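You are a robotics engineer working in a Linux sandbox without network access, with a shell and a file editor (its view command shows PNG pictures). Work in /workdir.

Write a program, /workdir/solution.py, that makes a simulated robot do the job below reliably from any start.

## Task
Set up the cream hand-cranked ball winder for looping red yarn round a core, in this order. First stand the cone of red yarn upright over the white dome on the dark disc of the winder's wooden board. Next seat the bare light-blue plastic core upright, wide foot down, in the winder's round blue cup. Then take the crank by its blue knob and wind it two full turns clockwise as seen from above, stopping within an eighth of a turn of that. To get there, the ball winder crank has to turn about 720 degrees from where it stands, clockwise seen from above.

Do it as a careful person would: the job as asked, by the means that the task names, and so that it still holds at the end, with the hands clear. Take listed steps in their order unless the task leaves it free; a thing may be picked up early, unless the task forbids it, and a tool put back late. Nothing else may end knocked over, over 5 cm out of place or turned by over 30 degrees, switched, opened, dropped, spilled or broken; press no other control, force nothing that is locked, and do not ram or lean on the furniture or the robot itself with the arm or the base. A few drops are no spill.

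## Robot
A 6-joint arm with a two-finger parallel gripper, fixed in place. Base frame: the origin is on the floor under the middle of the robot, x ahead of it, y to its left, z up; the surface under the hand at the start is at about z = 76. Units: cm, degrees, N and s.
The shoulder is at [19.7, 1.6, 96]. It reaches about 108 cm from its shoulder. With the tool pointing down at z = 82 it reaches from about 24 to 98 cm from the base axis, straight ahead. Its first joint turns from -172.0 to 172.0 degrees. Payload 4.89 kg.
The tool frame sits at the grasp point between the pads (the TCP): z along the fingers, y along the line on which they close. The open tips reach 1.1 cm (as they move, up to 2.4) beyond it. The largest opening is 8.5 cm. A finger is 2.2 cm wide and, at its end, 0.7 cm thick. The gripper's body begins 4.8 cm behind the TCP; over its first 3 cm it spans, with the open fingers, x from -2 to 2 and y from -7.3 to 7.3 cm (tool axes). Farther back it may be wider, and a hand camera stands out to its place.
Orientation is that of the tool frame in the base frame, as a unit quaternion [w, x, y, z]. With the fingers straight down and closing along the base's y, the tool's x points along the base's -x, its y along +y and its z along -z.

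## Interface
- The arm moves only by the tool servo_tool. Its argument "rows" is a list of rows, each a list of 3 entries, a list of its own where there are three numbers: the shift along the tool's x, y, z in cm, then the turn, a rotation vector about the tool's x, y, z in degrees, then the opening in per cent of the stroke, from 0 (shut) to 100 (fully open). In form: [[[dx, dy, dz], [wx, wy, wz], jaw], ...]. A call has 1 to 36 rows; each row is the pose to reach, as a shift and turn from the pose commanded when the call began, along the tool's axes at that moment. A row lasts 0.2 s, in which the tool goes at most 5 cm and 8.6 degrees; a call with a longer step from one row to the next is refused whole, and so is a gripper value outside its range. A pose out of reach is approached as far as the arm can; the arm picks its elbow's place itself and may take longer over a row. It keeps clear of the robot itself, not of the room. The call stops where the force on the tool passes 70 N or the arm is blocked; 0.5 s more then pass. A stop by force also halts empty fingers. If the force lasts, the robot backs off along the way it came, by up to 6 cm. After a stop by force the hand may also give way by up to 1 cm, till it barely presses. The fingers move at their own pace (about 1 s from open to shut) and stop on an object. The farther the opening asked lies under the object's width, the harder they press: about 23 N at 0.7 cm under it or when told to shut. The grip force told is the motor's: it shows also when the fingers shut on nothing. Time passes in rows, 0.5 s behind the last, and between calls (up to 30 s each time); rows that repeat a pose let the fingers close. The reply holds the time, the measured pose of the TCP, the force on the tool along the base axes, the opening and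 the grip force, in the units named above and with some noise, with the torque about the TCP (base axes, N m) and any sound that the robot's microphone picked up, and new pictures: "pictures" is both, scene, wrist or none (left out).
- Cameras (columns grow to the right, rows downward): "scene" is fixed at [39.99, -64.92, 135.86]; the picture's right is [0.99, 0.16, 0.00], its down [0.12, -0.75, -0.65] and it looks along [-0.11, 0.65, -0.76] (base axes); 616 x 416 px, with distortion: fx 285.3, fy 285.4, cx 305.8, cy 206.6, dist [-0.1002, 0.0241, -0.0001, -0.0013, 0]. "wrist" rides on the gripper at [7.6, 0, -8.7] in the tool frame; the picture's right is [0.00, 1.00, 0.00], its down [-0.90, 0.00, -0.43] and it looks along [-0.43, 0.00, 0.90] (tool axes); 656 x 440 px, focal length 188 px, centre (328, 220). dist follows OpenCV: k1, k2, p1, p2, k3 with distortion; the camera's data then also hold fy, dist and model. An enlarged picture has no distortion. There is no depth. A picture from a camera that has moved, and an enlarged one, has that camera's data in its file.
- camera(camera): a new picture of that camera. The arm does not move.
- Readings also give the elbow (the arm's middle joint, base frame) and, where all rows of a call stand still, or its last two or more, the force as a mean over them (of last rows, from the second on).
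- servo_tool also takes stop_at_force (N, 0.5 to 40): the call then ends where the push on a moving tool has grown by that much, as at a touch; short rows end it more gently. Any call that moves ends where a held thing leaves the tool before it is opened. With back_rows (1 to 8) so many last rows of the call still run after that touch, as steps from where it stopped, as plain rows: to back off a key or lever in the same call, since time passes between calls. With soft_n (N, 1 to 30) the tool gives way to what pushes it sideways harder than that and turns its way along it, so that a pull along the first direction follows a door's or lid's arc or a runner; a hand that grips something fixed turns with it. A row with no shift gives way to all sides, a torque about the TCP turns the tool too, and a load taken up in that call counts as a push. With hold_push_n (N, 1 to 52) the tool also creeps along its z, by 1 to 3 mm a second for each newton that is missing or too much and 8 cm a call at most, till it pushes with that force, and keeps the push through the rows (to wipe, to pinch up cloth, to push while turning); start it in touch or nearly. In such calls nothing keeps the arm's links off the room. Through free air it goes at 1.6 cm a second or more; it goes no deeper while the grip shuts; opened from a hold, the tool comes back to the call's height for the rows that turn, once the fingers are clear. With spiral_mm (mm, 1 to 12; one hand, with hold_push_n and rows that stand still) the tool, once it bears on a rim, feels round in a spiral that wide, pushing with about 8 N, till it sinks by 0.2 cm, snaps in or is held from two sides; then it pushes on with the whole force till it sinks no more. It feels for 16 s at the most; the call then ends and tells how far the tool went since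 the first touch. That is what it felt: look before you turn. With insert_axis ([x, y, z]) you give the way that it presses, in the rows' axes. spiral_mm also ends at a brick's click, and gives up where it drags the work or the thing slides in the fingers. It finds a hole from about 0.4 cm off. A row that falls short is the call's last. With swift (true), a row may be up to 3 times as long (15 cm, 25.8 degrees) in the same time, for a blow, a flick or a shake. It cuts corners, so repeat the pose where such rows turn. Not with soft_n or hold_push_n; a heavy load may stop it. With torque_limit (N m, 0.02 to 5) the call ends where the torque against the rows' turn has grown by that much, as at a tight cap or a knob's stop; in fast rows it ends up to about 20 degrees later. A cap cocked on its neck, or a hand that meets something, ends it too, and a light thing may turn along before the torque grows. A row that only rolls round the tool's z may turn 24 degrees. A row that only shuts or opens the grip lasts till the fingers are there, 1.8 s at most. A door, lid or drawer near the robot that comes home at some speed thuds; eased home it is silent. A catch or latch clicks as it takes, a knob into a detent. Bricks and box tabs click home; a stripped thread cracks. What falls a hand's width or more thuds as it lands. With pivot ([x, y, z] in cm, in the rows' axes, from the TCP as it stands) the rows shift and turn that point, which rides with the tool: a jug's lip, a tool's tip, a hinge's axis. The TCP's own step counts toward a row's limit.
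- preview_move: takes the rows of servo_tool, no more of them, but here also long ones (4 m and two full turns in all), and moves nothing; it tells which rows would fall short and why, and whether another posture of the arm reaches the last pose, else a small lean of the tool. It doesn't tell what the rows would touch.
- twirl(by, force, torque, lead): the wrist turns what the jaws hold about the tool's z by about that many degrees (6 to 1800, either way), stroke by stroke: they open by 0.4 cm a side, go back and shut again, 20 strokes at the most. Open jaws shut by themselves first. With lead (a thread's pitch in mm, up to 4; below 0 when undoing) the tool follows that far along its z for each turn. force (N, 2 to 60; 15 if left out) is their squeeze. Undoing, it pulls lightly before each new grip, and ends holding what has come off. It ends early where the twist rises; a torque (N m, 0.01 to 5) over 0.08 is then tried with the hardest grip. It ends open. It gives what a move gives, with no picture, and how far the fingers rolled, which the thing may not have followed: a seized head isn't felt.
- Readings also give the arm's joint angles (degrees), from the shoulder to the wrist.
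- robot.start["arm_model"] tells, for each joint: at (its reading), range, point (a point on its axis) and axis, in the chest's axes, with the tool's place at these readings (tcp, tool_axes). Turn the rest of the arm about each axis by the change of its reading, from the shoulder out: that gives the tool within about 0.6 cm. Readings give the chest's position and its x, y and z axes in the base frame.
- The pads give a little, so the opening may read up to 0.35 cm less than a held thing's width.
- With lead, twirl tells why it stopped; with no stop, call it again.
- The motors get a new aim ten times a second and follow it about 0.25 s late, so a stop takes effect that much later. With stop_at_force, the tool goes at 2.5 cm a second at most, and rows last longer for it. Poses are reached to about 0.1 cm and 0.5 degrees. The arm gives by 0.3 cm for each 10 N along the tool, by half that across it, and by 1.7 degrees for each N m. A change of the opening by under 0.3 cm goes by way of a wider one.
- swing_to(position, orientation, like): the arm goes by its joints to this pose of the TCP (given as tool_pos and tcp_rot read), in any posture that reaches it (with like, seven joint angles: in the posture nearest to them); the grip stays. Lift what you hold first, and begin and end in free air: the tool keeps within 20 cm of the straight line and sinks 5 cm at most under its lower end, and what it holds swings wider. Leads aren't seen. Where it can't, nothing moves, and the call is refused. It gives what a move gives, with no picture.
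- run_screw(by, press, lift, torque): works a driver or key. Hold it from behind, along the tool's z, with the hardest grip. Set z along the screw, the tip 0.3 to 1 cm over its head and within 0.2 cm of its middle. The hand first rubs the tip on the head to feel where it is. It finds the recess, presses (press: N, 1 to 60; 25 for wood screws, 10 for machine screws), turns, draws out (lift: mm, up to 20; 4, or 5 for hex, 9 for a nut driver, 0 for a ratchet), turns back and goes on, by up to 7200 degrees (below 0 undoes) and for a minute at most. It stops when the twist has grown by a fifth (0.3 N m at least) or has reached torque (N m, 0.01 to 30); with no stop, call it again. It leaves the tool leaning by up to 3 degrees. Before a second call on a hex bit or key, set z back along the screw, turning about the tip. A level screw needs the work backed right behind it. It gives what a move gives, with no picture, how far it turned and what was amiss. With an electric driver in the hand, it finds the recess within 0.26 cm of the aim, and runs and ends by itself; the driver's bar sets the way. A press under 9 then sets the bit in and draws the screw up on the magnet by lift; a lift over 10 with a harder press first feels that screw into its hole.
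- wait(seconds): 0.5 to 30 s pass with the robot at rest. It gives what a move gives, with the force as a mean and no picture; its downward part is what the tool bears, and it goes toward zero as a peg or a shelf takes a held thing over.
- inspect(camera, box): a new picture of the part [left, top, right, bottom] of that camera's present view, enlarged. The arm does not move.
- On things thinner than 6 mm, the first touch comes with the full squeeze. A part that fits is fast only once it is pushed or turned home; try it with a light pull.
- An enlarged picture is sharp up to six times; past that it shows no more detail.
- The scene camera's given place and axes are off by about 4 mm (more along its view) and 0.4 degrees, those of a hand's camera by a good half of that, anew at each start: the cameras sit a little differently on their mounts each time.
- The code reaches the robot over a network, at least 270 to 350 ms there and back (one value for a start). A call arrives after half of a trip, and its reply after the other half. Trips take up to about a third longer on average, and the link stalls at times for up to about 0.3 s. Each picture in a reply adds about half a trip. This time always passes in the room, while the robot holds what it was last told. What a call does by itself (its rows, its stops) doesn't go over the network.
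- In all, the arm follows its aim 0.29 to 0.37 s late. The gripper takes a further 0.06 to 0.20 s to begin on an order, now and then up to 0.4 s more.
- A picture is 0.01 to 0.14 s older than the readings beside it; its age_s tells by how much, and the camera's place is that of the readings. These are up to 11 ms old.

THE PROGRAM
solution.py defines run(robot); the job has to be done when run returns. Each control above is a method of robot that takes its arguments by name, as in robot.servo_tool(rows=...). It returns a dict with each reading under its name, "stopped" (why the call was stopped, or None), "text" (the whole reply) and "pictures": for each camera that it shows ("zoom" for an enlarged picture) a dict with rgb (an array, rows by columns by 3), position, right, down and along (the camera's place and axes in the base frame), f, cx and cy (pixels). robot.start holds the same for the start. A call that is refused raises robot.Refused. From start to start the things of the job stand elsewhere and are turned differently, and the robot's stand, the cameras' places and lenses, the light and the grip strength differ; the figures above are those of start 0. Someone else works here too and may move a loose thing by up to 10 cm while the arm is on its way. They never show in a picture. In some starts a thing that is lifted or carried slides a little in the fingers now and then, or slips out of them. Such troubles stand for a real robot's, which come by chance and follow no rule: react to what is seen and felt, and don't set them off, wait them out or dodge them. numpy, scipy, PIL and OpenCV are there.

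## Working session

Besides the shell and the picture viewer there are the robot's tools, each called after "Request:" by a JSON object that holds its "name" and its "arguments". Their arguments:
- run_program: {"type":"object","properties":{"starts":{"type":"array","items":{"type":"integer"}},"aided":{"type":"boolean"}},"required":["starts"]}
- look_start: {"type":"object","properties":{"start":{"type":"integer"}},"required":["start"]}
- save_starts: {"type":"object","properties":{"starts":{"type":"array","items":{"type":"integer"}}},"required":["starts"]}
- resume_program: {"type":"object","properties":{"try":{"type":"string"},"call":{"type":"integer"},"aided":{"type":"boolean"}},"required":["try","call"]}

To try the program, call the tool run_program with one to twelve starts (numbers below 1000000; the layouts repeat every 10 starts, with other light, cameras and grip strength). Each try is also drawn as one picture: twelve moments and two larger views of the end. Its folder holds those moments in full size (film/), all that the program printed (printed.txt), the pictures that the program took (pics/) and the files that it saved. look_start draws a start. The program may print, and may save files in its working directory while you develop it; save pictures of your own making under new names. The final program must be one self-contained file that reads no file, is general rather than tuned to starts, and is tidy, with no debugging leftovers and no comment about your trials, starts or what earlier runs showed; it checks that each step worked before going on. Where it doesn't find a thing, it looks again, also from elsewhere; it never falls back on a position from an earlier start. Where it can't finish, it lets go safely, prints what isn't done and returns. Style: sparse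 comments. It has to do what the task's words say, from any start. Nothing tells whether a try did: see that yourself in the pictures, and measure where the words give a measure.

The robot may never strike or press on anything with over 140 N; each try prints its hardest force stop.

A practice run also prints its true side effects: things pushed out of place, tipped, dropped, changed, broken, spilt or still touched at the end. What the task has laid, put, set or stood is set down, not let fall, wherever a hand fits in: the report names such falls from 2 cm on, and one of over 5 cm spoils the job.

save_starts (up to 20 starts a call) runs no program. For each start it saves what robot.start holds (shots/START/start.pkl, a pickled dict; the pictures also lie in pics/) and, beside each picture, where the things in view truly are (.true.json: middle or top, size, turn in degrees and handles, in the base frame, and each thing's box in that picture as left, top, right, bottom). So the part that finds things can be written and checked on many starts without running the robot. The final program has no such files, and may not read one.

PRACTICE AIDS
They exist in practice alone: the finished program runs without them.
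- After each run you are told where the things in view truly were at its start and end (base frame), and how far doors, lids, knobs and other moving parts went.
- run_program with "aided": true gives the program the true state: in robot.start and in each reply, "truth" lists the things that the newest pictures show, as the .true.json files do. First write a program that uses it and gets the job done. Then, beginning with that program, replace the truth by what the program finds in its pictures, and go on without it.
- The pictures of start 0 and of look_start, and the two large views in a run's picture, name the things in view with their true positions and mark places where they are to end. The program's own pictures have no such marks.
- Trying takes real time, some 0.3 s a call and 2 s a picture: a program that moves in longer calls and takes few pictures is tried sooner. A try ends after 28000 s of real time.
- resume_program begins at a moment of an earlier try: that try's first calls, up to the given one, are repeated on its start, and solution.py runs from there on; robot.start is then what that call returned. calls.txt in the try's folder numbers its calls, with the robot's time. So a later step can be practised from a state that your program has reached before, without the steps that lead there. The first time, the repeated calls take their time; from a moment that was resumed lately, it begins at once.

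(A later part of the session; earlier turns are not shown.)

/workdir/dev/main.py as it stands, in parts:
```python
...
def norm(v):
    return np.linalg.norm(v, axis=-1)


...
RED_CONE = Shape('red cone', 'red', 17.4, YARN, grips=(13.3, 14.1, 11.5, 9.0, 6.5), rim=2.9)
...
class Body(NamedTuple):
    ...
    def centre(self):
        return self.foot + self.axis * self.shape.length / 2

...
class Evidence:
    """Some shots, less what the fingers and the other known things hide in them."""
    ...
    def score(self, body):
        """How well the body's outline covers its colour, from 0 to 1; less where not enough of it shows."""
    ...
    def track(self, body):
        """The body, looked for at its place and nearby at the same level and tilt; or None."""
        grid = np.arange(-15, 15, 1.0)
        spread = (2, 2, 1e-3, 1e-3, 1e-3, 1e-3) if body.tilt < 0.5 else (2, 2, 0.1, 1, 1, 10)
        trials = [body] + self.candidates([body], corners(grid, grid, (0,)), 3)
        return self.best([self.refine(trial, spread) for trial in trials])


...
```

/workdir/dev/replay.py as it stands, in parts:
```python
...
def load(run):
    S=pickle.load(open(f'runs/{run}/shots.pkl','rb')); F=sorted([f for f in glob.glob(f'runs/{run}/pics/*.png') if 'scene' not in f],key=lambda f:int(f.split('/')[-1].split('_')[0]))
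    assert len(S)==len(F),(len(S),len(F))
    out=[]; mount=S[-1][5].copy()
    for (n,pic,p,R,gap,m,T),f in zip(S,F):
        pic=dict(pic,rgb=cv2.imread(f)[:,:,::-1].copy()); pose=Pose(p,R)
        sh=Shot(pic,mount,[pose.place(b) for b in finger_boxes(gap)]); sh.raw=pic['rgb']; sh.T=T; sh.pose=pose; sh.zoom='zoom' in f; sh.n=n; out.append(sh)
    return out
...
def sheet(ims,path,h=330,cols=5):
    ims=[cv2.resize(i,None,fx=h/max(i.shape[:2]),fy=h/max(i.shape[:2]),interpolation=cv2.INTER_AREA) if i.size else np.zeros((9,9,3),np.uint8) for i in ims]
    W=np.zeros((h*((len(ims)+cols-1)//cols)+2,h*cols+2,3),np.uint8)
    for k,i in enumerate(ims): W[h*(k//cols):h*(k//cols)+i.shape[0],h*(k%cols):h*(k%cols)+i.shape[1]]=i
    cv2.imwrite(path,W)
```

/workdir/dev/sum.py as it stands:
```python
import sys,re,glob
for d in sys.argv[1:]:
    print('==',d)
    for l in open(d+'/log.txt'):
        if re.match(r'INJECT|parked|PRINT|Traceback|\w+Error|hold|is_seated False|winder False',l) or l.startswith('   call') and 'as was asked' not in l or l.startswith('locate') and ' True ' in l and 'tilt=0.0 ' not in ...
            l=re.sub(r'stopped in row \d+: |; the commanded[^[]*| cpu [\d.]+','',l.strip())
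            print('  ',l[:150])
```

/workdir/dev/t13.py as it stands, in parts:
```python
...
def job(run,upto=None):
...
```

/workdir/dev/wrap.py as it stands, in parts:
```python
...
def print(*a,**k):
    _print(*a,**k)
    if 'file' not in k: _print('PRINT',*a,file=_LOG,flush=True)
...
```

Request:
{"name": "run_program", "arguments": {"starts": [30,31,33,35,38,39], "aided": true}}

```text
start 30: the program ran to its end; ended at 439 s after 156 calls; force stops 0; side effects: none; picture: runs/014_start30/film.png
truly, at the start (base frame, cm): small yarn cone middle [38.2, -30.7, 84.7], turned -135.0 degrees; ball winder cone seat top [66.1, -29.3, 77.8], turned 135.0 degrees; ball winder core middle [88.9, -27.5, 80.7], turned 82.0 degrees; ball winder chuck top [56.0, -22.1, 81.4], turned 135.0 degrees; ball winder crank middle [61.5, -6.4, 82.3], turned to 0.0 degrees (shut 0.0, open 360.0); small yarn cone middle [47.9, -36.6, 84.7], turned 135.0 degrees; spool winder guide arm middle [54.4, -59.4, 89.0], turned to 0.0 degrees (shut 0.0, open 75.0); ball winder guide arm middle [45.9, -16.3, 86.8], turned to 0.0 degrees (shut 0.0, open 75.0); ball winder chuck middle [56.0, -22.1, 81.1], turned to 0.0 degrees (shut 0.0, open 360.0); spool winder cord middle [28.6, -63.2, 76.6]; spool winder chuck middle [60.1, -68.6, 83.5], turned to -0.0 degrees (shut 0.0, open 360.0)
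truly, at the end (base frame, cm): small yarn cone middle [66.2, -29.5, 86.5], turned -121.0 degrees; ball winder cone seat top [66.1, -29.3, 77.8], turned 135.0 degrees; ball winder core middle [56.0, -21.9, 86.1], turned 91.0 degrees; ball winder chuck top [56.0, -22.1, 81.4], turned 135.0 degrees; ball winder crank middle [61.5, -6.3, 82.3], turned to 719.4 degrees (shut 0.0, open 360.0); ball winder guide arm middle [45.9, -16.3, 86.8], turned to 0.0 degrees (shut 0.0, open 75.0); ball winder chuck middle [56.0, -22.1, 81.1], turned to 2877.6 degrees (shut 0.0, open 360.0); small yarn cone middle [47.9, -36.6, 84.7], turned 135.0 degrees; spool winder guide arm middle [54.4, -59.4, 89.0], turned to 0.0 degrees (shut 0.0, open 75.0)
truly, parts that move: ball winder crank turns from 0 (shut) to 360 (open) degrees: 0 at the start, -1.4 to 719.4 on the way, 719.4 at the end; spool winder guide arm turns from 0 (shut) to 75 (open) degrees: 0 at the start, 0 to 0 on the way, 0 at the end; ball winder guide arm turns from 0 (shut) to 75 (open) degrees: 0 at the start, 0 to 0 on the way, 0 at the end; ball winder chuck turns from 0 (shut) to 360 (open) degrees: 0 at the start, -5.7 to 2877.6 on the way, 2877.6 at the end; spool winder chuck turns from 0 (shut) to 360 (open) degrees: -0 at the start, -0 to -0 on the way, -0 at the end; spool winder run key slides from 0 (shut) to 2 (open) mm: -0 at the start, -0 to -0 on the way, -0 at the end; counter zero key slides from 0 (shut) to 2 (open) mm: -0 at the start, -0 to -0 on the way, -0 at the end
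Trying again: the red cone slipped out.
Trying again: the core slipped out.
Done: the crank has turned 719 degrees.

start 31: the program ran to its end; ended at 454 s after 170 calls; force stops 0; side effects: feed cone tipped; feed cone was dropped, not set down; small yarn cone was let fall 12 cm into its place; picture: runs/014_start31/film.png
truly, at the start (base frame, cm): small yarn cone middle [36.1, -77.2, 84.7], turned 2.0 degrees; ball winder cone seat top [57.5, -49.0, 77.8], turned 180.0 degrees; ball winder core middle [83.9, -24.4, 80.7], turned 117.0 degrees; ball winder chuck top [45.2, -51.0, 81.4], turned 180.0 degrees; ball winder crank middle [38.0, -36.0, 82.3], turned to 0.0 degrees (shut 0.0, open 360.0); ball winder chuck middle [45.2, -51.0, 81.1], turned to 0.0 degrees (shut 0.0, open 360.0); ball winder guide arm middle [34.0, -54.0, 86.8], turned to 0.0 degrees (shut 0.0, open 75.0)
truly, at the end (base frame, cm): small yarn cone middle [76.0, -56.9, 79.5], turned 78.0 degrees; ball winder cone seat top [57.5, -49.0, 77.8], turned 180.0 degrees; ball winder core middle [83.9, -24.4, 80.7], turned 117.0 degrees; ball winder chuck top [45.2, -51.0, 81.4], turned 180.0 degrees; ball winder crank middle [38.0, -36.0, 82.3], turned to 0.0 degrees (shut 0.0, open 360.0); small yarn cone middle [55.0, -60.7, 84.8], turned 180.0 degrees; spool winder run key middle [77.0, -70.0, 82.4], slid to -0.0 (shut 0.0, open 0.2); spool winder guide arm middle [70.5, -78.6, 89.0], turned to 0.0 degrees (shut 0.0, open 75.0); ball winder chuck middle [45.2, -51.0, 81.1], turned to 0.0 degrees (shut 0.0, open 360.0); counter zero key middle [83.5, -70.0, 82.4], slid to -0.0 (shut 0.0, open 0.2); full spool middle [89.0, -57.0, 81.1], turned 180.0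 degrees; spool winder chuck middle [81.0, -81.0, 83.5], turned to -0.0 degrees (shut 0.0, open 360.0); empty spool middle [96.0, -50.0, 81.1], turned 180.0 degrees; ball winder guide arm middle [34.0, -54.0, 86.8], turned to 0.0 degrees (shut 0.0, open 75.0); spool winder middle [84.0, -77.0, 80.8], turned 180.0 degrees; empty spool middle [104.0, -52.0, 81.1], turned 180.0 degrees
truly, parts that move: ball winder crank turns from 0 (shut) to 360 (open) degrees: 0 at the start, 0 to 0 on the way, 0 at the end; ball winder chuck turns from 0 (shut) to 360 (open) degrees: 0 at the start, 0 to 0 on the way, 0 at the end; ball winder guide arm turns from 0 (shut) to 75 (open) degrees: 0 at the start, 0 to 0 on the way, 0 at the end; spool winder run key slides from 0 (shut) to 2 (open) mm: -0 at the start, -0 to -0 on the way, -0 at the end; spool winder guide arm turns from 0 (shut) to 75 (open) degrees: 0 at the start, 0 to 0 on the way, 0 at the end; counter zero key slides from 0 (shut) to 2 (open) mm: -0 at the start, -0 to -0 on the way, -0 at the end; spool winder chuck turns from 0 (shut) to 360 (open) degrees: -0 at the start, -0 to -0 on the way, -0 at the end; desk lamp switch slides from 0 (shut) to 2 (open) mm: -0 at the start, -0 to -0 on the way, -0 at the end
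Trying again: the red cone slipped out.
Trying again: the red cone does not stay in place.
Trying again: the red cone is out of reach.
Trying again: the red cone is out of reach.
Trying again: the red cone is out of reach.
Trying again: the red cone is out of reach.
Trying again: the red cone is out of reach.
Trying again: the red cone does not stay in place.
Trying again: the red cone is out of reach.
Stopped: the red cone could not be put in place. Not done: stand the red cone over the dome; seat the core in the cup; wind the crank two turns.

start 33: the program ran to its end; ended at 437 s after 150 calls; force stops 0; side effects: feed cone was dropped, not set down; small yarn cone was let fall 6 cm into its place; picture: runs/014_start33/film.png
truly, at the start (base frame, cm): small yarn cone middle [38.5, -32.2, 84.7], turned -35.0 degrees; ball winder cone seat top [66.1, -29.3, 77.8], turned 135.0 degrees; ball winder core middle [82.2, -28.4, 80.7], turned -149.0 degrees; ball winder chuck top [56.0, -22.1, 81.4], turned 135.0 degrees; ball winder crank middle [61.5, -6.4, 82.3], turned to 0.0 degrees (shut 0.0, open 360.0); ball winder guide arm middle [45.9, -16.3, 86.8], turned to 0.0 degrees (shut 0.0, open 75.0); ball winder chuck middle [56.0, -22.1, 81.1], turned to 0.0 degrees (shut 0.0, open 360.0)
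truly, at the end (base frame, cm): small yarn cone middle [66.2, -29.4, 86.5], turned 19.0 degrees; ball winder cone seat top [66.1, -29.3, 77.8], turned 135.0 degrees; ball winder core middle [55.9, -22.1, 86.1], turned -127.0 degrees; ball winder chuck top [56.0, -22.1, 81.4], turned 135.0 degrees; ball winder crank middle [61.5, -6.3, 82.3], turned to 719.5 degrees (shut 0.0, open 360.0); ball winder guide arm middle [45.9, -16.3, 86.8], turned to 0.0 degrees (shut 0.0, open 75.0); ball winder chuck middle [56.0, -22.1, 81.1], turned to 2878.0 degrees (shut 0.0, open 360.0); small yarn cone middle [57.3, -46.0, 84.7], turned 135.0 degrees; spool winder guide arm middle [54.4, -59.4, 89.0], turned to 0.0 degrees (shut 0.0, open 75.0)
truly, parts that move: ball winder crank turns from 0 (shut) to 360 (open) degrees: 0 at the start, -0.3 to 719.5 on the way, 719.5 at the end; ball winder guide arm turns from 0 (shut) to 75 (open) degrees: 0 at the start, 0 to 0 on the way, 0 at the end; ball winder chuck turns from 0 (shut) to 360 (open) degrees: 0 at the start, -1.2 to 2878 on the way, 2878 at the end; spool winder guide arm turns from 0 (shut) to 75 (open) degrees: 0 at the start, 0 to 0 on the way, 0 at the end; spool winder run key slides from 0 (shut) to 2 (open) mm: -0 at the start, -0 to -0 on the way, -0 at the end; spool winder chuck turns from 0 (shut) to 360 (open) degrees: -0 at the start, -0 to -0 on the way, -0 at the end; counter zero key slides from 0 (shut) to 2 (open) mm: -0 at the start, -0 to -0 on the way, -0 at the end
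Trying again: the red cone slipped out.
Trying again: the core slipped out.
Done: the crank has turned 719 degrees.

start 35: the program ran to its end; ended at 466 s after 155 calls; force stops 0; side effects: none; picture: runs/014_start35/film.png
truly, at the start (base frame, cm): small yarn cone middle [40.3, -36.5, 84.7], turned 16.0 degrees; ball winder cone seat top [66.1, -29.3, 77.8], turned 135.0 degrees; ball winder core middle [87.5, -40.3, 80.7], turned 32.0 degrees; ball winder chuck top [56.0, -22.1, 81.4], turned 135.0 degrees; ball winder crank middle [61.5, -6.4, 82.3], turned to 0.0 degrees (shut 0.0, open 360.0); ball winder guide arm middle [45.9, -16.3, 86.8], turned to 0.0 degrees (shut 0.0, open 75.0)
truly, at the end (base frame, cm): small yarn cone middle [66.0, -29.6, 86.5], turned -72.0 degrees; ball winder core middle [56.0, -22.1, 86.1], turned -76.0 degrees; ball winder chuck top [56.0, -22.1, 81.4], turned 135.0 degrees; ball winder crank middle [61.5, -6.3, 82.3], turned to 719.4 degrees (shut 0.0, open 360.0); ball winder guide arm middle [45.9, -16.3, 86.8], turned to 0.0 degrees (shut 0.0, open 75.0); ball winder chuck middle [56.0, -22.1, 81.1], turned to 2877.6 degrees (shut 0.0, open 360.0); small yarn cone middle [55.9, -44.6, 84.7], turned 135.0 degrees; spool winder guide arm middle [54.4, -59.4, 89.0], turned to 0.0 degrees (shut 0.0, open 75.0)
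truly, parts that move: ball winder crank turns from 0 (shut) to 360 (open) degrees: 0 at the start, 0 to 719.4 on the way, 719.4 at the end; ball winder guide arm turns from 0 (shut) to 75 (open) degrees: 0 at the start, 0 to 0 on the way, 0 at the end; ball winder chuck turns from 0 (shut) to 360 (open) degrees: 0 at the start, 0 to 2877.6 on the way, 2877.6 at the end; spool winder guide arm turns from 0 (shut) to 75 (open) degrees: 0 at the start, 0 to 0 on the way, 0 at the end; spool winder run key slides from 0 (shut) to 2 (open) mm: -0 at the start, -0 to -0 on the way, -0 at the end; counter zero key slides from 0 (shut) to 2 (open) mm: -0 at the start, -0 to -0 on the way, -0 at the end; spool winder chuck turns from 0 (shut) to 360 (open) degrees: -0 at the start, -0 to -0 on the way, -0 at the end
Trying again: the red cone slipped out.
Trying again: the core slipped out.
Done: the crank has turned 719 degrees.

start 38: the program ran to its end; ended at 1142 s after 421 calls; force stops 0; side effects: none; picture: runs/014_start38/film.png
truly, at the start (base frame, cm): small yarn cone middle [45.5, -34.7, 84.7], turned -133.0 degrees; ball winder cone seat top [69.6, -25.8, 77.8], turned 135.0 degrees; ball winder core middle [94.0, -43.0, 80.7], turned -100.0 degrees; ball winder chuck top [59.5, -18.5, 81.4], turned 135.0 degrees; ball winder crank middle [65.1, -2.8, 82.3], turned to 0.0 degrees (shut 0.0, open 360.0); ball winder guide arm middle [49.5, -12.7, 86.8], turned to 0.0 degrees (shut 0.0, open 75.0); ball winder chuck middle [59.5, -18.5, 81.1], turned to 0.0 degrees (shut 0.0, open 360.0)
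truly, at the end (base frame, cm): small yarn cone middle [69.7, -25.6, 86.5], turned 72.0 degrees; ball winder cone seat top [69.6, -25.8, 77.8], turned 135.0 degrees; ball winder core middle [59.6, -18.6, 86.1], turned 96.0 degrees; ball winder chuck top [59.5, -18.5, 81.4], turned 135.0 degrees; ball winder crank middle [65.5, -3.4, 82.3], turned to 11.7 degrees (shut 0.0, open 360.0)
truly, parts that move: ball winder crank turns from 0 (shut) to 360 (open) degrees: 0 at the start, -0.8 to 11.8 on the way, 11.7 at the end; ball winder guide arm turns from 0 (shut) to 75 (open) degrees: 0 at the start, 0 to 0 on the way, 0 at the end; ball winder chuck turns from 0 (shut) to 360 (open) degrees: 0 at the start, -3.1 to 47.3 on the way, 46.9 at the end; spool winder guide arm turns from 0 (shut) to 75 (open) degrees: 0 at the start, 0 to 0 on the way, 0 at the end; spool winder run key slides from 0 (shut) to 2 (open) mm: -0 at the start, -0 to -0 on the way, -0 at the end; counter zero key slides from 0 (shut) to 2 (open) mm: -0 at the start, -0 to -0 on the way, -0 at the end; spool winder chuck turns from 0 (shut) to 360 (open) degrees: -0 at the start, -0 to -0 on the way, -0 at the end; desk lamp switch slides from 0 (shut) to 2 (open) mm: -0 at the start, -0 to -0 on the way, -0 at the end
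Trying again: the red cone slipped out.
Trying again: the red cone slipped out.
Trying again: the red cone slipped out.
Trying again: the red cone needs another grip.
Trying again: the core slipped out.
Trying again: the core needs another grip.
Trying again: the red cone does not stay in place.
Trying again: the red cone needs another grip.
Trying again: out of reach.
Trying again: out of reach.
Trying again: out of reach.
Trying again: out of reach.
Trying again: out of reach.
Trying again: out of reach.
Trying again: out of reach.
Trying again: out of reach.
Trying again: out of reach.
Stopped: the core could not be put in place. Not done: wind the crank two turns.

start 39: the program ran to its end; ended at 577 s after 199 calls; force stops 0; side effects: none; picture: runs/014_start39/film.png
truly, at the start (base frame, cm): small yarn cone middle [31.3, -31.9, 84.7], turned -145.0 degrees; ball winder cone seat top [69.7, -25.8, 77.8], turned 135.0 degrees; ball winder core middle [92.8, -32.5, 80.7], turned -120.0 degrees; ball winder chuck top [59.5, -18.5, 81.4], turned 135.0 degrees; ball winder crank middle [65.1, -2.8, 82.3], turned to 0.0 degrees (shut 0.0, open 360.0)
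truly, at the end (base frame, cm): small yarn cone middle [69.7, -25.7, 86.5], turned 34.0 degrees; ball winder core middle [59.5, -18.5, 86.1], turned -179.0 degrees; ball winder chuck top [59.5, -18.5, 81.4], turned 135.0 degrees; ball winder crank middle [65.2, -2.9, 82.3], turned to 2.2 degrees (shut 0.0, open 360.0)
truly, parts that move: ball winder crank turns from 0 (shut) to 360 (open) degrees: 0 at the start, -1 to 2.2 on the way, 2.2 at the end; ball winder guide arm turns from 0 (shut) to 75 (open) degrees: 0 at the start, 0 to 0 on the way, 0 at the end; ball winder chuck turns from 0 (shut) to 360 (open) degrees: 0 at the start, -4.2 to 8.8 on the way, 8.8 at the end; spool winder guide arm turns from 0 (shut) to 75 (open) degrees: 0 at the start, 0 to 0 on the way, 0 at the end; spool winder run key slides from 0 (shut) to 2 (open) mm: -0 at the start, -0 to -0 on the way, -0 at the end; counter zero key slides from 0 (shut) to 2 (open) mm: -0 at the start, -0 to -0 on the way, -0 at the end; spool winder chuck turns from 0 (shut) to 360 (open) degrees: -0 at the start, -0 to -0 on the way, -0 at the end; desk lamp switch slides from 0 (shut) to 2 (open) mm: -0 at the start, -0 to -0 on the way, -0 at the end
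Trying again: the red cone slipped out.
Trying again: the red cone needs another grip.
Trying again: the core slipped out.
Trying again: the core is not where it was.
Trying again: the core is not where it was.
Trying again: out of reach.
Trying again: out of reach.
Trying again: out of reach.
Trying again: out of reach.
Trying again: out of reach.
Trying again: out of reach.
Stopped: the core could not be put in place. Not done: seat the core in the cup; wind the crank two turns.
```

```bash
cd /workdir; python dev/sum.py runs/014_start31 runs/014_start38 runs/014_start39 | cut -c1-210 | awk '!(/out of reach, appr/ && c++>3 && c%6)'; grep INJECT runs/014_start33/log.txt
```

```text
== runs/014_start31
   hold [36.0, -77.2, 89.3] az=-165 lean=0
   INJECT red cone carry 2 row 2 of 12 foot [64.1, -53.5, 83.3]
   PRINT Trying again: the red cone slipped out.
   locate red cone [17, 18] red cone c=[76.2, -56.8, 79.6] tilt=93.8 ERR=[0.1, -0.05, 0.07] truetilt=94 True [0.79] [0.79, 0.43, 0.29, 0.24]
   locate red cone [17, 18, 19] red cone c=[76.1, -56.7, 79.6] tilt=93.4 ERR=[0.05, -0.03, 0.1] truetilt=94 True [0.85] [0.85, 0.84, 0.45, 0.44]
   hold [74.0, -56.1, 79.7] az=164 lean=15
   hold [77.7, -57.4, 79.0] az=165 lean=15
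   hold [73.9, -56.1, 79.4] az=164 lean=15
   hold [79.2, -57.8, 78.9] az=166 lean=30
   hold [73.9, -56.2, 79.4] az=165 lean=15
   hold [80.0, -58.0, 79.0] az=167 lean=30
   hold [73.9, -56.2, 79.5] az=165 lean=15
   hold [79.6, -57.9, 79.0] az=166 lean=30
   PRINT Trying again: the red cone does not stay in place.
   locate red cone [32, 33, 34] red cone c=[107.9, -118.7, 80.0] tilt=91.7 ERR=[31.91, -61.83, 0.54] truetilt=94 True [0.94] [0.94, 0.85, 0.67, 0.66]
   PRINT Trying again: the red cone is out of reach.
   locate red cone [35, 36, 37] red cone c=[108.7, -119.9, 79.7] tilt=93.6 ERR=[32.66, -63.01, 0.15] truetilt=94 True [0.93] [0.93, 0.89, 0.85, 0.68]
   PRINT Trying again: the red cone is out of reach.
   locate red cone [38, 39] red cone c=[109.3, -120.7, 79.0] tilt=93.6 ERR=[33.27, -63.77, -0.5] truetilt=94 True [0.82] [0.92, 0.87, 0.84, 0.78]
   locate red cone [38, 39, 40, 41] red cone c=[103.6, -112.3, 84.9] tilt=14.7 ERR=[27.63, -55.42, 5.4] truetilt=94 True [0.83] [0.86, 0.84, 0.8, 0.69]
   PRINT Trying again: the red cone is out of reach.
   locate red cone [42, 43] red cone c=[108.2, -119.1, 80.0] tilt=94.1 ERR=[32.18, -62.21, 0.48] truetilt=94 True [0.76] [0.86, 0.84, 0.82, 0.82]
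   PRINT Trying again: the red cone is out of reach.
   locate red cone [44, 45, 46, 47] red cone c=[108.6, -115.4, 79.9] tilt=86.6 ERR=[32.56, -58.47, 0.41] truetilt=94 True [0.8] [0.8, 0.74, 0.7, 0.62]
   locate red cone [44, 45, 46, 47, 48] red cone c=[103.8, -112.5, 85.1] tilt=13.8 ERR=[27.8, -55.61, 5.57] truetilt=94 True [0.74] [0.74, 0.7, 0.63, 0.3
   locate red cone [45, 46, 47, 48, 49] red cone c=[103.8, -112.5, 85.1] tilt=13.9 ERR=[27.8, -55.62, 5.57] truetilt=94 True [0.74] [0.74, 0.7, 0.63, 0.3
   PRINT Trying again: the red cone is out of reach.
   locate red cone [50, 51, 52] red cone c=[106.0, -110.4, 81.8] tilt=82.9 ERR=[29.98, -53.47, 2.33] truetilt=94 True [0.74] [0.79, 0.71, 0.68, 0.61]
   locate red cone [50, 51, 52, 53] red cone c=[108.0, -114.6, 80.4] tilt=86.8 ERR=[32.01, -57.65, 0.89] truetilt=94 True [0.81] [0.81, 0.73, 0.71, 0.68]
   locate red cone [50, 51, 52, 53, 54] red cone c=[108.8, -112.7, 80.3] tilt=86.3 ERR=[32.77, -55.77, 0.79] truetilt=94 True [0.77] [0.77, 0.71, 0.68, 0
   locate red cone [53, 54, 55, 56, 57] red cone c=[108.6, -115.2, 80.3] tilt=89.1 ERR=[32.57, -58.32, 0.84] truetilt=94 True [0.81] [0.81, 0.76, 0.68, 0
   locate red cone [54, 55, 56, 57, 58] red cone c=[76.0, -56.9, 79.5] tilt=91.3 ERR=[0.03, -0.05, -0.02] truetilt=94 True [0.81] [0.81, 0.8, 0.68, 0.52]
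   locate red cone [55, 56, 57, 58, 59] red cone c=[76.0, -56.9, 79.6] tilt=92.2 ERR=[-0.01, -0.02, 0.09] truetilt=94 True [0.86] [0.86, 0.74, 0.68, 0.67
   hold [73.9, -56.3, 79.7] az=165 lean=15
   hold [78.6, -57.9, 79.0] az=166 lean=15
   hold [73.8, -56.4, 79.4] az=165 lean=15
   hold [79.2, -58.0, 79.0] az=166 lean=30
   hold [73.8, -56.4, 79.5] az=165 lean=15
   hold [79.7, -58.1, 79.0] az=167 lean=30
   hold [73.8, -56.4, 79.5] az=165 lean=15
   hold [80.1, -58.2, 79.0] az=167 lean=30
   PRINT Trying again: the red cone does not stay in place.
   locate red cone [72, 73, 74] red cone c=[108.7, -119.9, 79.9] tilt=95.5 ERR=[32.72, -63.01, 0.41] truetilt=94 True [0.79] [0.95, 0.67, 0.67, 0.66]
   PRINT Trying again: the red cone is out of reach.
   PRINT Stopped: the red cone could not be put in place. Not done: stand the red cone over the dome; seat the core in the cup; wind the crank two turns.
== runs/014_start38
   hold [45.6, -34.7, 89.3] az=105 lean=0
   INJECT red cone carry 2 row 6 of 10 foot [66.6, -26.9, 83.1]
   PRINT Trying again: the red cone slipped out.
   locate red cone [17, 18] red cone c=[55.4, -29.1, 79.6] tilt=94.4 ERR=[0.18, 0.08, 0.12] truetilt=94 True [0.92] [0.92, 0.8, 0.71, 0.67]
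   hold [51.3, -27.0, 79.3] az=152 lean=26
   call 51 t 141.8 the held thing left the tool[] [56.02, -23.85, 88.08] [-0.3, -0.4, 0.0] gap 0.02
   PRINT Trying again: the red cone slipped out.
   locate red cone [23, 24] red cone c=[52.3, -26.8, 79.6] tilt=92.6 ERR=[0.34, -0.13, 0.15] truetilt=94 True [0.84] [0.84, 0.84, 0.58, 0.55]
   locate red cone [23, 24, 25] red cone c=[52.2, -26.7, 79.6] tilt=93.4 ERR=[0.2, -0.02, 0.09] truetilt=94 True [0.89] [0.89, 0.88, 0.58, 0.47]
   hold [48.6, -23.9, 79.3] az=136 lean=29
   call 73 t 198.1 the held thing left the tool[] [50.29, -22.93, 87.11] [-0.6, -0.5, -0.7] gap 0.0
   PRINT Trying again: the red cone slipped out.
   locate red cone [30, 31] red cone c=[50.9, -24.0, 79.6] tilt=94.1 ERR=[0.11, 0.06, 0.12] truetilt=94 True [0.83] [0.83, 0.83, 0.63, 0.51]
   hold [48.6, -22.5, 79.4] az=-36 lean=21
   PRINT Trying again: the red cone needs another grip.
   parked red cone c=[42.5, -35.5, 78.6] tilt=94.9 ERR=[-0.26, -0.15, -0.85] truetilt=94
   locate red cone [38, 39] red cone c=[43.0, -35.3, 79.6] tilt=93.3 ERR=[0.17, 0.07, 0.12] truetilt=94 True [0.83] [0.83, 0.83, 0.6, 0.49]
   locate red cone [38, 39, 40] red cone c=[43.0, -35.4, 79.7] tilt=93.9 ERR=[0.17, 0.04, 0.16] truetilt=94 True [0.89] [0.89, 0.88, 0.47, 0.37]
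   hold [42.8, -40.7, 79.3] az=88 lean=49
   hold [94.3, -43.1, 83.8] az=180 lean=34
   hold [95.3, -36.7, 82.4] az=165 lean=24
   INJECT core carry 1 row 19 of 32 foot [84.1, -15.4, 82.7]
   PRINT Trying again: the core slipped out.
   locate core [58, 59] core c=[78.0, -20.3, 79.1] tilt=92.8 ERR=[0.12, 0.02, 0.08] truetilt=92 True [0.91] [0.91, 0.74, 0.71, 0.71]
   hold [76.7, -21.3, 79.3] az=38 lean=27
   PRINT Trying again: the core needs another grip.
   parked core c=[93.6, -22.9, 78.3] tilt=98.8 ERR=[0.28, -0.06, 0.14] truetilt=98
   locate core [64, 65] core c=[93.4, -22.8, 78.4] tilt=98.4 ERR=[0.12, -0.02, 0.22] truetilt=98 True [0.95] [0.95, 0.81, 0.8, 0.73]
   hold [93.4, -21.2, 79.0] az=89 lean=42
   is_seated False [0.03] None
   locate red cone [77, 78, 79, 80, 81] red cone c=[58.4, -30.8, 80.5] tilt=99.2 ERR=[0.13, -0.03, 0.04] truetilt=101 True [0.88] [0.88, 0.71, 0.7, 0.66]
   locate red cone [78, 79, 80, 81, 82] red cone c=[58.4, -30.8, 80.5] tilt=98.4 ERR=[0.14, -0.02, -0.0] truetilt=101 True [0.87] [0.87, 0.87, 0.63, 0.57
   hold [60.4, -30.0, 80.8] az=23 lean=16
   hold [49.9, -34.7, 79.7] az=22 lean=42
   hold [60.4, -30.0, 81.0] az=23 lean=16
   hold [49.9, -34.8, 79.9] az=22 lean=42
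   hold [60.4, -30.0, 81.0] az=23 lean=16
   hold [49.9, -35.0, 80.0] az=23 lean=42
   hold [60.3, -30.0, 81.1] az=24 lean=16
   hold [50.3, -34.8, 80.1] az=-158 lean=30
   PRINT Trying again: the red cone does not stay in place.
   locate red cone [95, 96] red cone c=[58.4, -30.9, 80.6] tilt=100.5 ERR=[0.11, -0.07, 0.06] truetilt=101 True [0.82] [0.82, 0.5, 0.5, 0.43]
   hold [60.4, -30.0, 81.0] az=23 lean=17
   hold [50.5, -34.1, 79.6] az=20 lean=55
   hold [60.6, -29.9, 80.9] az=23 lean=17
   hold [49.9, -34.6, 79.7] az=-159 lean=31
   hold [60.1, -30.1, 81.0] az=-157 lean=17
   PRINT Trying again: the red cone needs another grip.
   parked red cone c=[46.9, -31.3, 79.4] tilt=94.1 ERR=[0.3, -0.1, -0.11] truetilt=94
   locate red cone [107, 108] red cone c=[46.6, -31.3, 79.6] tilt=94.4 ERR=[0.03, -0.12, 0.09] truetilt=94 True [0.96] [0.96, 0.95, 0.62, 0.57]
   hold [43.7, -35.8, 79.2] az=57 lean=49
   locate core [115, 116, 117, 118, 119] core c=[85.2, -52.5, 81.2] tilt=35.6 ERR=[25.59, -33.93, -4.9] truetilt=0 True [0.74] [0.74, 0.71, 0.69, 0.64]
   locate core [117, 118, 119, 120, 121] core c=[84.7, -52.6, 81.8] tilt=44.1 ERR=[25.08, -34.03, -4.25] truetilt=0 True [0.8] [0.8, 0.8, 0.79, 0.72]
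   locate core [118, 119, 120, 121, 122] core c=[88.3, -55.9, 79.7] tilt=94.7 ERR=[28.71, -37.31, -6.41] truetilt=0 True [0.73] [0.73, 0.7, 0.69, 0.65]
   call 377 t 1048.1 None ["out of reach, approached as far as the arm can: row 27 (row 27: the arm would meet the robot's body; short by 1.5 cm and 4.0 
   PRINT Trying again: out of reach.
   call 382 t 1063.5 None ["out of reach, approached as far as the arm can: row 5 (row 5: the arm would meet the robot's body; short by 0.1 cm and 5.0 de
   PRINT Trying again: out of reach.
   call 387 t 1073.5 None ["out of reach, approached as far as the arm can: row 4 (row 4: the arm would meet the robot's body; short by 0.0 cm and 3.0 de
   PRINT Trying again: out of reach.
   call 392 t 1083.3 None ["out of reach, approached as far as the arm can: row 4 (row 4: the arm would meet the robot's body; short by 0.1 cm and 3.0 de
   PRINT Trying again: out of reach.
   PRINT Trying again: out of reach.
   call 402 t 1103.4 None ["out of reach, approached as far as the arm can: row 4 (row 4: the arm would meet the robot's body; short by 0.0 cm and 6.0 de
   PRINT Trying again: out of reach.
   PRINT Trying again: out of reach.
   PRINT Trying again: out of reach.
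   PRINT Trying again: out of reach.
   PRINT Stopped: the core could not be put in place. Not done: wind the crank two turns.
== runs/014_start39
   hold [31.5, -31.9, 89.3] az=135 lean=0
   INJECT red cone carry 1 row 29 of 35 foot [60.9, -27.9, 84.0]
   PRINT Trying again: the red cone slipped out.
   locate red cone [15, 16] red cone c=[65.8, -39.8, 79.6] tilt=94.4 ERR=[0.1, -0.09, 0.11] truetilt=94 True [0.8] [0.8, 0.72, 0.5]
   locate red cone [15, 16, 17] red cone c=[65.7, -39.7, 79.7] tilt=93.5 ERR=[0.04, 0.04, 0.18] truetilt=94 True [0.85] [0.85, 0.81, 0.81, 0.43]
   hold [65.9, -39.9, 79.7] az=124 lean=2
   PRINT Trying again: the red cone needs another grip.
   parked red cone c=[78.7, -42.0, 79.5] tilt=94.6 ERR=[-0.01, -0.08, -0.0] truetilt=94
   locate red cone [22, 23] red cone c=[78.8, -42.0, 79.6] tilt=93.5 ERR=[0.1, -0.14, 0.12] truetilt=94 True [0.97] [0.97, 0.97, 0.96, 0.57]
   hold [78.8, -36.7, 79.3] az=90 lean=38
   hold [93.0, -32.5, 82.4] az=-45 lean=16
   INJECT core carry 2 row 6 of 9 foot [62.4, -17.6, 85.4]
   call 104 t 278.0 the held thing left the tool[] [64.34, -17.28, 92.13] [0.2, 0.1, 0.4] gap 0.0
   PRINT Trying again: the core slipped out.
   locate core [51, 52, 53, 54, 55] core c=[59.6, -18.5, 86.3] tilt=0.2 ERR=[0.12, -0.01, 0.16] truetilt=0 True [0.72] [0.91, 0.76, 0.76, 0.52]
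   hold [59.6, -18.5, 87.9] az=9 lean=0
   PRINT Trying again: the core is not where it was.
   locate core [57, 58, 59, 60] core c=[59.9, -18.5, 86.3] tilt=3.7 ERR=[0.35, -0.0, 0.23] truetilt=0 True [0.69] [0.91, 0.77, 0.77, 0.74]
   hold [59.7, -18.5, 88.0] az=161 lean=4
   PRINT Trying again: the core is not where it was.
   locate core [62, 63, 64, 65, 66] core c=[87.5, -56.5, 78.8] tilt=101.8 ERR=[27.96, -38.04, -7.28] truetilt=0 True [0.74] [0.74, 0.71, 0.71, 0.66]
   PRINT Trying again: out of reach.
   PRINT Trying again: out of reach.
   call 186 t 551.8 None ["out of reach, approached as far as the arm can: row 2 (row 2: the arm would meet the robot's body; short by 0.3 cm and 4.0 deg
   PRINT Trying again: out of reach.
   PRINT Trying again: out of reach.
   PRINT Trying again: out of reach.
   PRINT Trying again: out of reach.
   PRINT Stopped: the core could not be put in place. Not done: seat the core in the cup; wind the crank two turns.
INJECT red cone carry 2 row 9 of 9 foot [66.0, -29.4, 83.1]
INJECT core carry 1 row 14 of 20 foot [69.4, -18.0, 83.4]
```

```bash
cd /workdir; grep -A22 'INJECT red' runs/014_start33/log.txt | grep -v route | cut -c1-170; echo; grep -A28 'hold \[93.4' runs/014_start38/log.txt | cut -c1-200 | sed 's/stopped in row \([0-9]*\).*got/row \1/'; echo; grep -B3 -m2 "robot's body" runs/014_start38/log.txt | cut -c1-260; grep -B3 -m1 "robot's body" runs/014_start39/log.txt | cut -c1-260
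```

```text
INJECT red cone carry 2 row 9 of 9 foot [66.0, -29.4, 83.1]
PRINT Trying again: the red cone slipped out.
look_at [66.0, -30.0, 80.0] from [65.0, -21.0, 101.0] az=100 lean=30 shot 17 call 36 cpu 0.3
locate red cone [17] red cone c=[66.2, -29.4, 86.6] tilt=3.1 ERR=[-0.04, -0.24, 0.08] truetilt=0 False [0.63] [0.91, 0.91, 0.9, 0.84] cpu 0.7
look_at [66.0, -29.0, 87.0] from [64.0, -38.0, 108.0] az=-100 lean=30 shot 18 call 38 cpu 0.4
locate red cone [17, 18] red cone c=[66.1, -29.3, 86.7] tilt=0.3 ERR=[-0.05, -0.1, 0.16] truetilt=0 True [0.94] [0.94, 0.94, 0.93, 0.73] cpu 0.8
hold [66.2, -29.3, 91.3] az=-77 lean=0 cpu 0.1
recheck call 41 red cone c=[66.1, -29.3, 86.7] tilt=0.3 ERR=[-0.1, -0.12, 0.16] truetilt=0 [0.96, 0.96, 0.96] cpu 0.2
recheck call 44 red cone c=[66.1, -29.2, 86.7] tilt=0.3 ERR=[-0.08, -0.01, 0.16] truetilt=0 [0.88, 0.88, 0.71, 0.71] cpu 0.3
picked call 45 gap 6.74 26.2 held [-0.09, -0.0, 13.37] [0.001, 0.0, -1.0]
load call 48 [-0.2, -0.0, 13.78] [0.028, 0.0, -1.0] red cone c=[66.1, -29.3, 88.7] tilt=1.4 ERR=[0.0, -0.14, -0.2] truetilt=0 [0.88, 0.88, 0.71, 0.71] gap 6.74
setting [66.0, -29.3, 91.5] az=-75 lean=2
load call 51 [-0.25, -0.0, 13.85] [0.041, 0.0, -0.999] red cone c=[72.9, -35.3, 91.8] tilt=0.9 ERR=[-0.03, -0.26, -0.34] truetilt=2 [0.88, 0.88, 0.71, 0.71] gap 6.71
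setting [65.9, -29.1, 91.6] az=-75 lean=2
   call 55 t 150.6 stopped in row 15: the force on the tool changed by as much as was asked; the commanded pose now lies on the row's line, as far along as the tool got [
release call 55 foot [66.0, -29.49, 77.63] F [0.7, -0.7, 0.3] t 150.6
look_at [66.0, -29.0, 86.0] from [61.0, -37.0, 108.0] az=-120 lean=30 shot 25 call 59 cpu 0.3

hold [93.4, -21.2, 79.0] az=89 lean=42 cpu 0.1
  route [92.0, -14.0, 100.0] [[92.0, -14.0, 100.0], [93.0, -15.0, 95.0], [93.0, -17.0, 90.0], [93.0, -18.0, 88.0]] cpu 0.1
recheck call 195 core c=[93.4, -22.8, 78.4] tilt=98.4 ERR=[0.12, -0.02, 0.22] truetilt=98 [0.98, 0.98, 0.98, 0.96] cpu 0.3
recheck call 200 core c=[93.4, -22.8, 78.4] tilt=98.4 ERR=[0.12, -0.02, 0.22] truetilt=98 [0.86, 0.86, 0.86, 0.86] cpu 0.6
picked call 201 gap 3.56 30.0 held [-4.91, 0.0, 4.02] [0.827, -0.0, -0.562]
load call 204 [-4.87, 0.0, 4.32] [0.834, -0.0, -0.551] core c=[93.3, -22.0, 80.7] tilt=99.2 ERR=[0.0, -0.19, -0.05] truetilt=98 [0.86, 0.86, 0.86, 0.86] gap 3.56
setting [59.0, -19.2, 87.8] az=45 lean=57
  route [93.0, -20.0, 81.0] [[93.0, -20.0, 81.0], [81.0, -20.0, 87.0], [68.0, -19.0, 92.0], [68.0, -19.0, 92.0]] cpu 0.2
load call 207 [-3.86, 0.0, 6.08] [0.646, -0.0, -0.763] core c=[69.2, -18.0, 89.7] tilt=15.9 ERR=[-0.02, 0.02, -0.31] truetilt=23 [0.86, 0.86, 0.86, 0.86] gap 3.56
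setting [59.0, -19.3, 88.5] az=45 lean=40
  route [68.0, -19.0, 92.0] [[68.0, -19.0, 92.0], [68.0, -19.0, 92.0], [68.0, -19.0, 93.0], [68.0, -19.0, 93.0]] cpu 0.2
load call 210 [-3.96, 0.0, 6.15] [0.648, -0.0, -0.762] core c=[68.8, -18.4, 90.0] tilt=0.2 ERR=[-0.05, -0.06, -0.36] truetilt=8 [0.86, 0.86, 0.86, 0.86] gap 3.56
setting [59.0, -19.2, 88.7] az=45 lean=40
  route [68.0, -19.0, 93.0] [[68.0, -19.0, 93.0], [67.0, -19.0, 93.0], [59.0, -19.0, 93.0], [59.0, -19.0, 93.0]] cpu 0.3
   call 215 t 567.2 row 7 [] [58.98, -19.16, 89.66] [-0.1
setting [59.0, -19.2, 88.7] az=45 lean=40
  route [59.0, -19.0, 93.0] [[59.0, -19.0, 93.0], [60.0, -11.0, 93.0], [61.0, -10.0, 93.0], [61.0, -10.0, 93.0]] cpu 0.2
load call 219 [-3.13, 0.0, 6.68] [0.534, 0.0, -0.845] core c=[61.6, -9.6, 90.2] tilt=7.9 ERR=[0.07, 0.07, -0.27] truetilt=7 [0.86, 0.86, 0.86, 0.86] gap 3.48
setting [59.0, -19.2, 88.7] az=45 lean=32
  route [61.0, -10.0, 93.0] [[61.0, -10.0, 93.0], [60.0, -13.0, 93.0], [59.0, -19.0, 93.0], [59.0, -19.0, 93.0]] cpu 0.3
   call 225 t 586.7 row 11 [] [59.04, -19.18, 88.51] [0.6
release call 225 foot [59.69, -18.55, 81.19] F [0.6, -1.0, -0.4] t 586.7
  route [57.0, -21.0, 98.0] [[57.0, -21.0, 98.0], [58.0, -20.0, 98.0], [61.0, -10.0, 107.0], [61.0, -10.0, 107.0]] cpu 0.1
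look_at [60.0, -19.0, 86.0] from [61.0, -10.0, 107.0] az=80 lean=30 shot 76 call 229 cpu 0.3
  route [61.0, -10.0, 107.0] [[61.0, -10.0, 107.0], [61.0, -11.0, 107.0], [58.0, -28.0, 107.0], [58.0, -28.0, 107.0]] cpu 0.1
look_at [60.0, -19.0, 86.0] from [58.0, -28.0, 107.0] az=-100 lean=30 shot 77 call 231 cpu 0.3
is_seated True [0.89] core c=[59.8, -18.6, 86.4] tilt=2.0 ERR=[0.23, 0.02, 0.27] truetilt=0
  route [58.0, -28.0, 107.0] [[58.0, -28.0, 107.0], [72.0, -26.0, 109.0], [73.0, -26.0, 109.0], [73.0, -26.0, 109.0]] cpu 0.1
look_at [70.0, -26.0, 87.0] from [73.0, -26.0, 109.0] az=0 lean=15 shot 78 call 234 cpu 0.3

look_at [60.0, -19.0, 86.0] from [55.0, -23.0, 108.0] az=40 lean=10 shot 126 call 376 cpu 0.3
locate core [122, 123, 124, 125, 126] core c=[-0.0, 28.8, 78.3] tilt=114.4 ERR=[-59.64, 47.41, -7.84] truetilt=0 False [0.15] [0.75, 0.74, 0.71, 0.56] cpu 1.0
  route [55.0, -23.0, 108.0] [[55.0, -23.0, 108.0], [26.0, 17.0, 103.0], [6.0, 27.0, 100.0], [6.0, 27.0, 100.0]] cpu 0.1
   call 377 t 1048.1 None ["out of reach, approached as far as the arm can: row 27 (row 27: the arm would meet the robot's body; short by 1.5 cm and 4.0 degrees)"] [14.4, 22.84, 101.71] [0.3, 0.1, -0.8] gap 8.5
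--
look_at [-0.0, 29.0, 78.0] from [8.0, 26.0, 99.0] az=-20 lean=30 shot 127 call 381 cpu 0.3
locate core [127] None False [] [0.15] cpu 0.0
  route [8.0, 26.0, 99.0] [[8.0, 26.0, 99.0], [8.0, 26.0, 100.0], [6.0, 27.0, 100.0], [6.0, 27.0, 100.0]] cpu 0.1
   call 382 t 1063.5 None ["out of reach, approached as far as the arm can: row 5 (row 5: the arm would meet the robot's body; short by 0.1 cm and 5.0 degrees)"] [8.16, 25.57, 99.43] [0.6, -0.3, -0.3] gap 8.5
look_at [60.0, -19.0, 86.0] from [58.0, -16.0, 109.0] az=120 lean=15 shot 69 call 179 cpu 0.3
locate core [65, 66, 67, 68, 69] core c=[-5.1, 33.8, 81.5] tilt=10.4 ERR=[-64.57, 52.33, -4.62] truetilt=0 False [0.41] [0.78, 0.77, 0.75, 0.74] cpu 1.4
  route [58.0, -16.0, 109.0] [[58.0, -16.0, 109.0], [22.0, 22.0, 105.0], [0.0, 30.0, 104.0], [0.0, 30.0, 104.0]] cpu 0.1
   call 180 t 540.5 None ["out of reach, approached as far as the arm can: row 24 (row 24: the arm would meet the robot's body; short by 1.0 cm and 1.0 degrees)"] [19.05, 23.46, 104.98] [0.5, 0.1, 0.0] gap 8.52
```

```bash
cd /workdir; grep -A30 -m1 'hold \[74.0' runs/014_start31/log.txt | grep -v route | sed 's/stopped in row \([0-9]*\).*got/row \1/' | cut -c1-150 | head -16; python - <<'E'
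import sys; sys.path.insert(0,'dev')
from replay import *
S=load('014_start31'); ims=[S[i].raw[:,:,::-1] for i in (19,21,23)]
S=load('014_start38'); ims+=[S[i].raw[:,:,::-1] for i in (72,74,76)]
sheet(ims,'/tmp/a.png',h=600,cols=3); a=cv2.imread('/tmp/a.png'); cv2.imwrite('/tmp/a.png',np.vstack([a[k*600:k*600+403] for k in range(2)]))
E
```

```text
hold [74.0, -56.1, 79.7] az=164 lean=15 cpu 0.1
recheck call 45 red cone c=[76.1, -56.7, 79.6] tilt=93.4 ERR=[0.05, -0.03, 0.1] truetilt=94 [0.92, 0.92, 0.9, 0.71] cpu 0.4
recheck call 50 red cone c=[79.8, -57.9, 79.0] tilt=90.0 ERR=[3.72, -1.24, -0.47] truetilt=94 [0.88, 0.73, 0.73] cpu 0.3
hold [77.7, -57.4, 79.0] az=165 lean=15 cpu 0.1
recheck call 53 red cone c=[76.0, -56.8, 79.3] tilt=92.0 ERR=[-0.12, -0.06, -0.19] truetilt=94 [0.99, 0.99, 0.94, 0.86] cpu 0.3
hold [73.9, -56.1, 79.4] az=164 lean=15 cpu 0.1
recheck call 55 red cone c=[76.0, -56.8, 79.3] tilt=92.0 ERR=[-0.12, -0.06, -0.19] truetilt=94 [0.92, 0.92, 0.92, 0.89] cpu 0.3
recheck call 60 red cone c=[81.4, -58.4, 79.0] tilt=89.2 ERR=[5.28, -1.66, -0.54] truetilt=94 [0.91, 0.63, 0.63] cpu 0.4
hold [79.2, -57.8, 78.9] az=166 lean=30 cpu 0.1
recheck call 63 red cone c=[76.0, -56.8, 79.4] tilt=91.4 ERR=[-0.11, -0.08, -0.1] truetilt=94 [0.99, 0.98, 0.83, 0.82] cpu 0.3
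hold [73.9, -56.2, 79.4] az=165 lean=15 cpu 0.1
recheck call 65 red cone c=[76.0, -56.8, 79.4] tilt=91.4 ERR=[-0.11, -0.08, -0.1] truetilt=94 [0.9, 0.9, 0.9, 0.87] cpu 0.4
recheck call 69 red cone c=[82.1, -58.6, 79.0] tilt=88.0 ERR=[6.03, -1.85, -0.45] truetilt=94 [0.9, 0.59, 0.59] cpu 0.3
hold [80.0, -58.0, 79.0] az=167 lean=30 cpu 0.1
recheck call 72 red cone c=[76.0, -56.8, 79.4] tilt=91.1 ERR=[-0.1, -0.1, -0.06] truetilt=94 [0.99, 0.95, 0.78, 0.69] cpu 0.4
hold [73.9, -56.2, 79.5] az=165 lean=15 cpu 0.1
```

View /tmp/a.png

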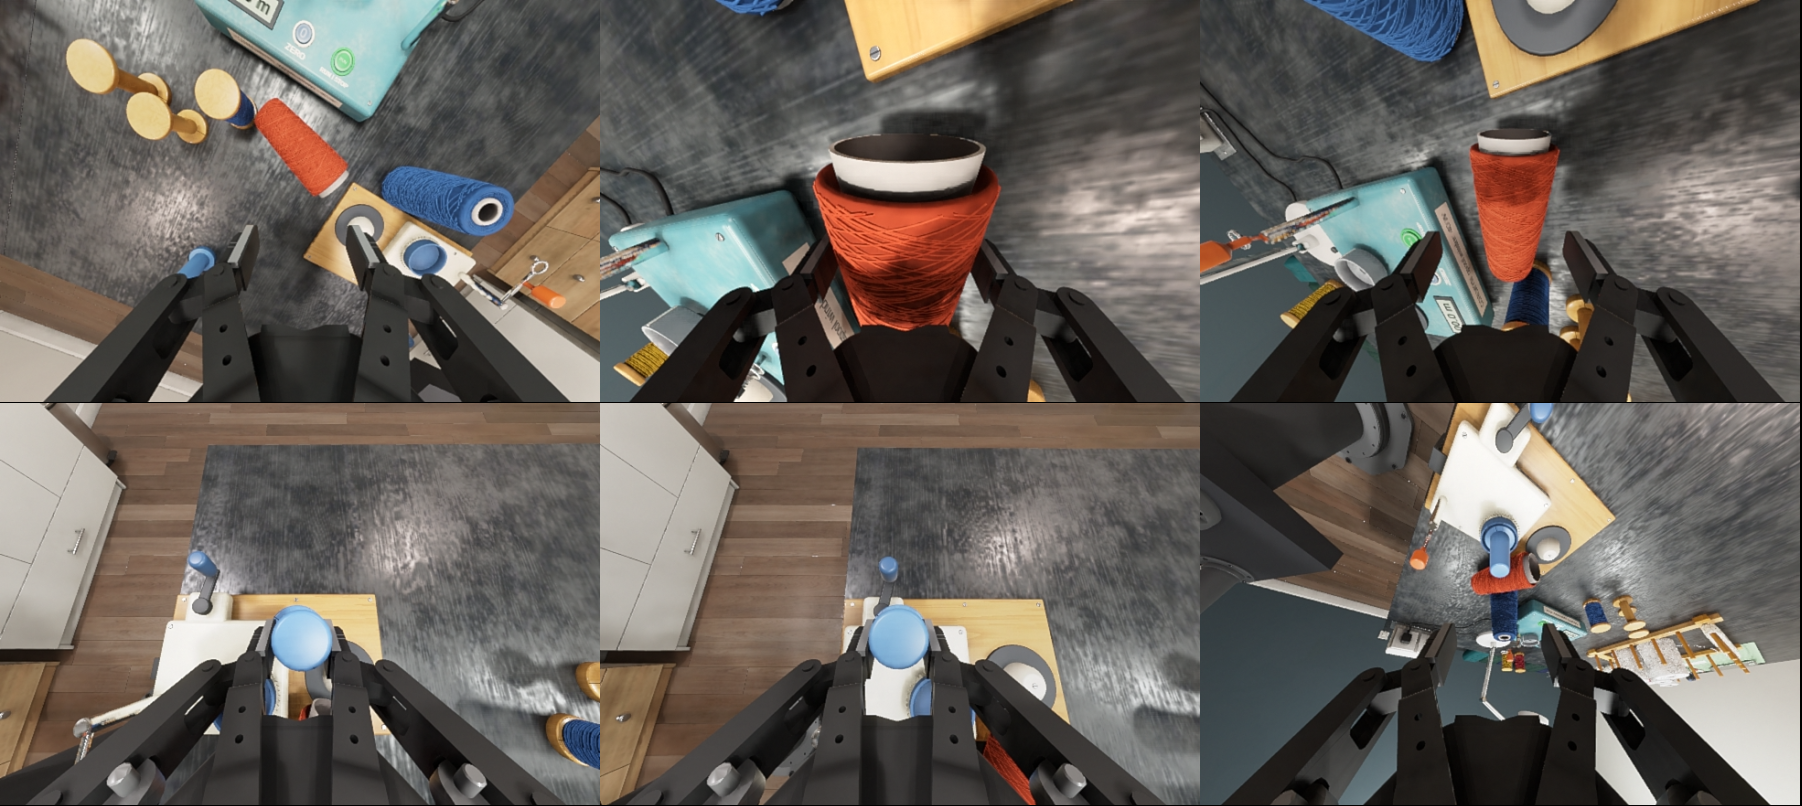

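```bash
cd /workdir; cat > /tmp/t.py <<'E'
import sys; sys.path.insert(0,'dev')
from t13 import *
S=load('014_start38')
last=None
for s in S:
    if 120<s.n<215 and not s.zoom:
        c=s.T['red cone']
        if last is None or norm(c[0]-last)>.3: print(s.n,c)
        last=c[0]
j=job('014_start38',204); W=j.winder; red=Body(RED_CONE,W.cone_seat); j.bodies[RED_CONE]=red
for s in S:
    if 125<s.n<201 and not s.zoom:
        ev=Evidence([s],[W.cup,W.knob]); sc=ev.score(red); t=ev.track(red) if sc<.6 else None
        print(s.n,round(sc,2),t and (t.centre.round(1),round(ev.score(t),2)),end=' | ')
E
python /tmp/t.py; grep -n 'is_seated\|release' runs/014_start38/log.txt | cut -c1-140 | head -8
```

```text
122 (array([ 61.7, -29.3,  91.8]), 4)
125 (array([ 61.2, -28.8,  91.7]), 0)
136 (array([ 69.4, -25.8,  86.5]), 0)
206 (array([ 58.3, -30.8,  80.5]), 101)
136 0.98 None | 138 0.97 None | 140 0.0 None | 143 0.0 None | 148 0.0 None | 151 0.0 None | 156 0.0 None | 159 0.0 None | 168 0.97 None | 170 0.92 None | 172 0.99 None | 176 0.19 None | 179 0.22 None | 190 0.1 None | 192 0.95 None | 195 0.97 None | 200 0.36 None | 84:release call 98 foot [42.54, -26.88, 79.39] F [0.2, -0.3, 0.2] t 272.2
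110:release call 132 foot [69.65, -25.97, 77.76] F [-0.1, -0.3, 1.1] t 360.4
115:is_seated True [0.98] red cone c=[69.6, -25.8, 86.6] tilt=0.6 ERR=[0.18, -0.02, 0.13] truetilt=0
149:release call 183 foot [93.59, -27.55, 79.07] F [1.0, 0.1, 0.9] t 492.8
178:release call 225 foot [59.69, -18.55, 81.19] F [0.6, -1.0, -0.4] t 586.7
183:is_seated True [0.89] core c=[59.8, -18.6, 86.4] tilt=2.0 ERR=[0.23, 0.02, 0.27] truetilt=0
192:is_seated False [0.03] None
255:release call 321 foot [51.26, -23.79, 80.02] F [0.2, -0.7, 1.1] t 864.9
```

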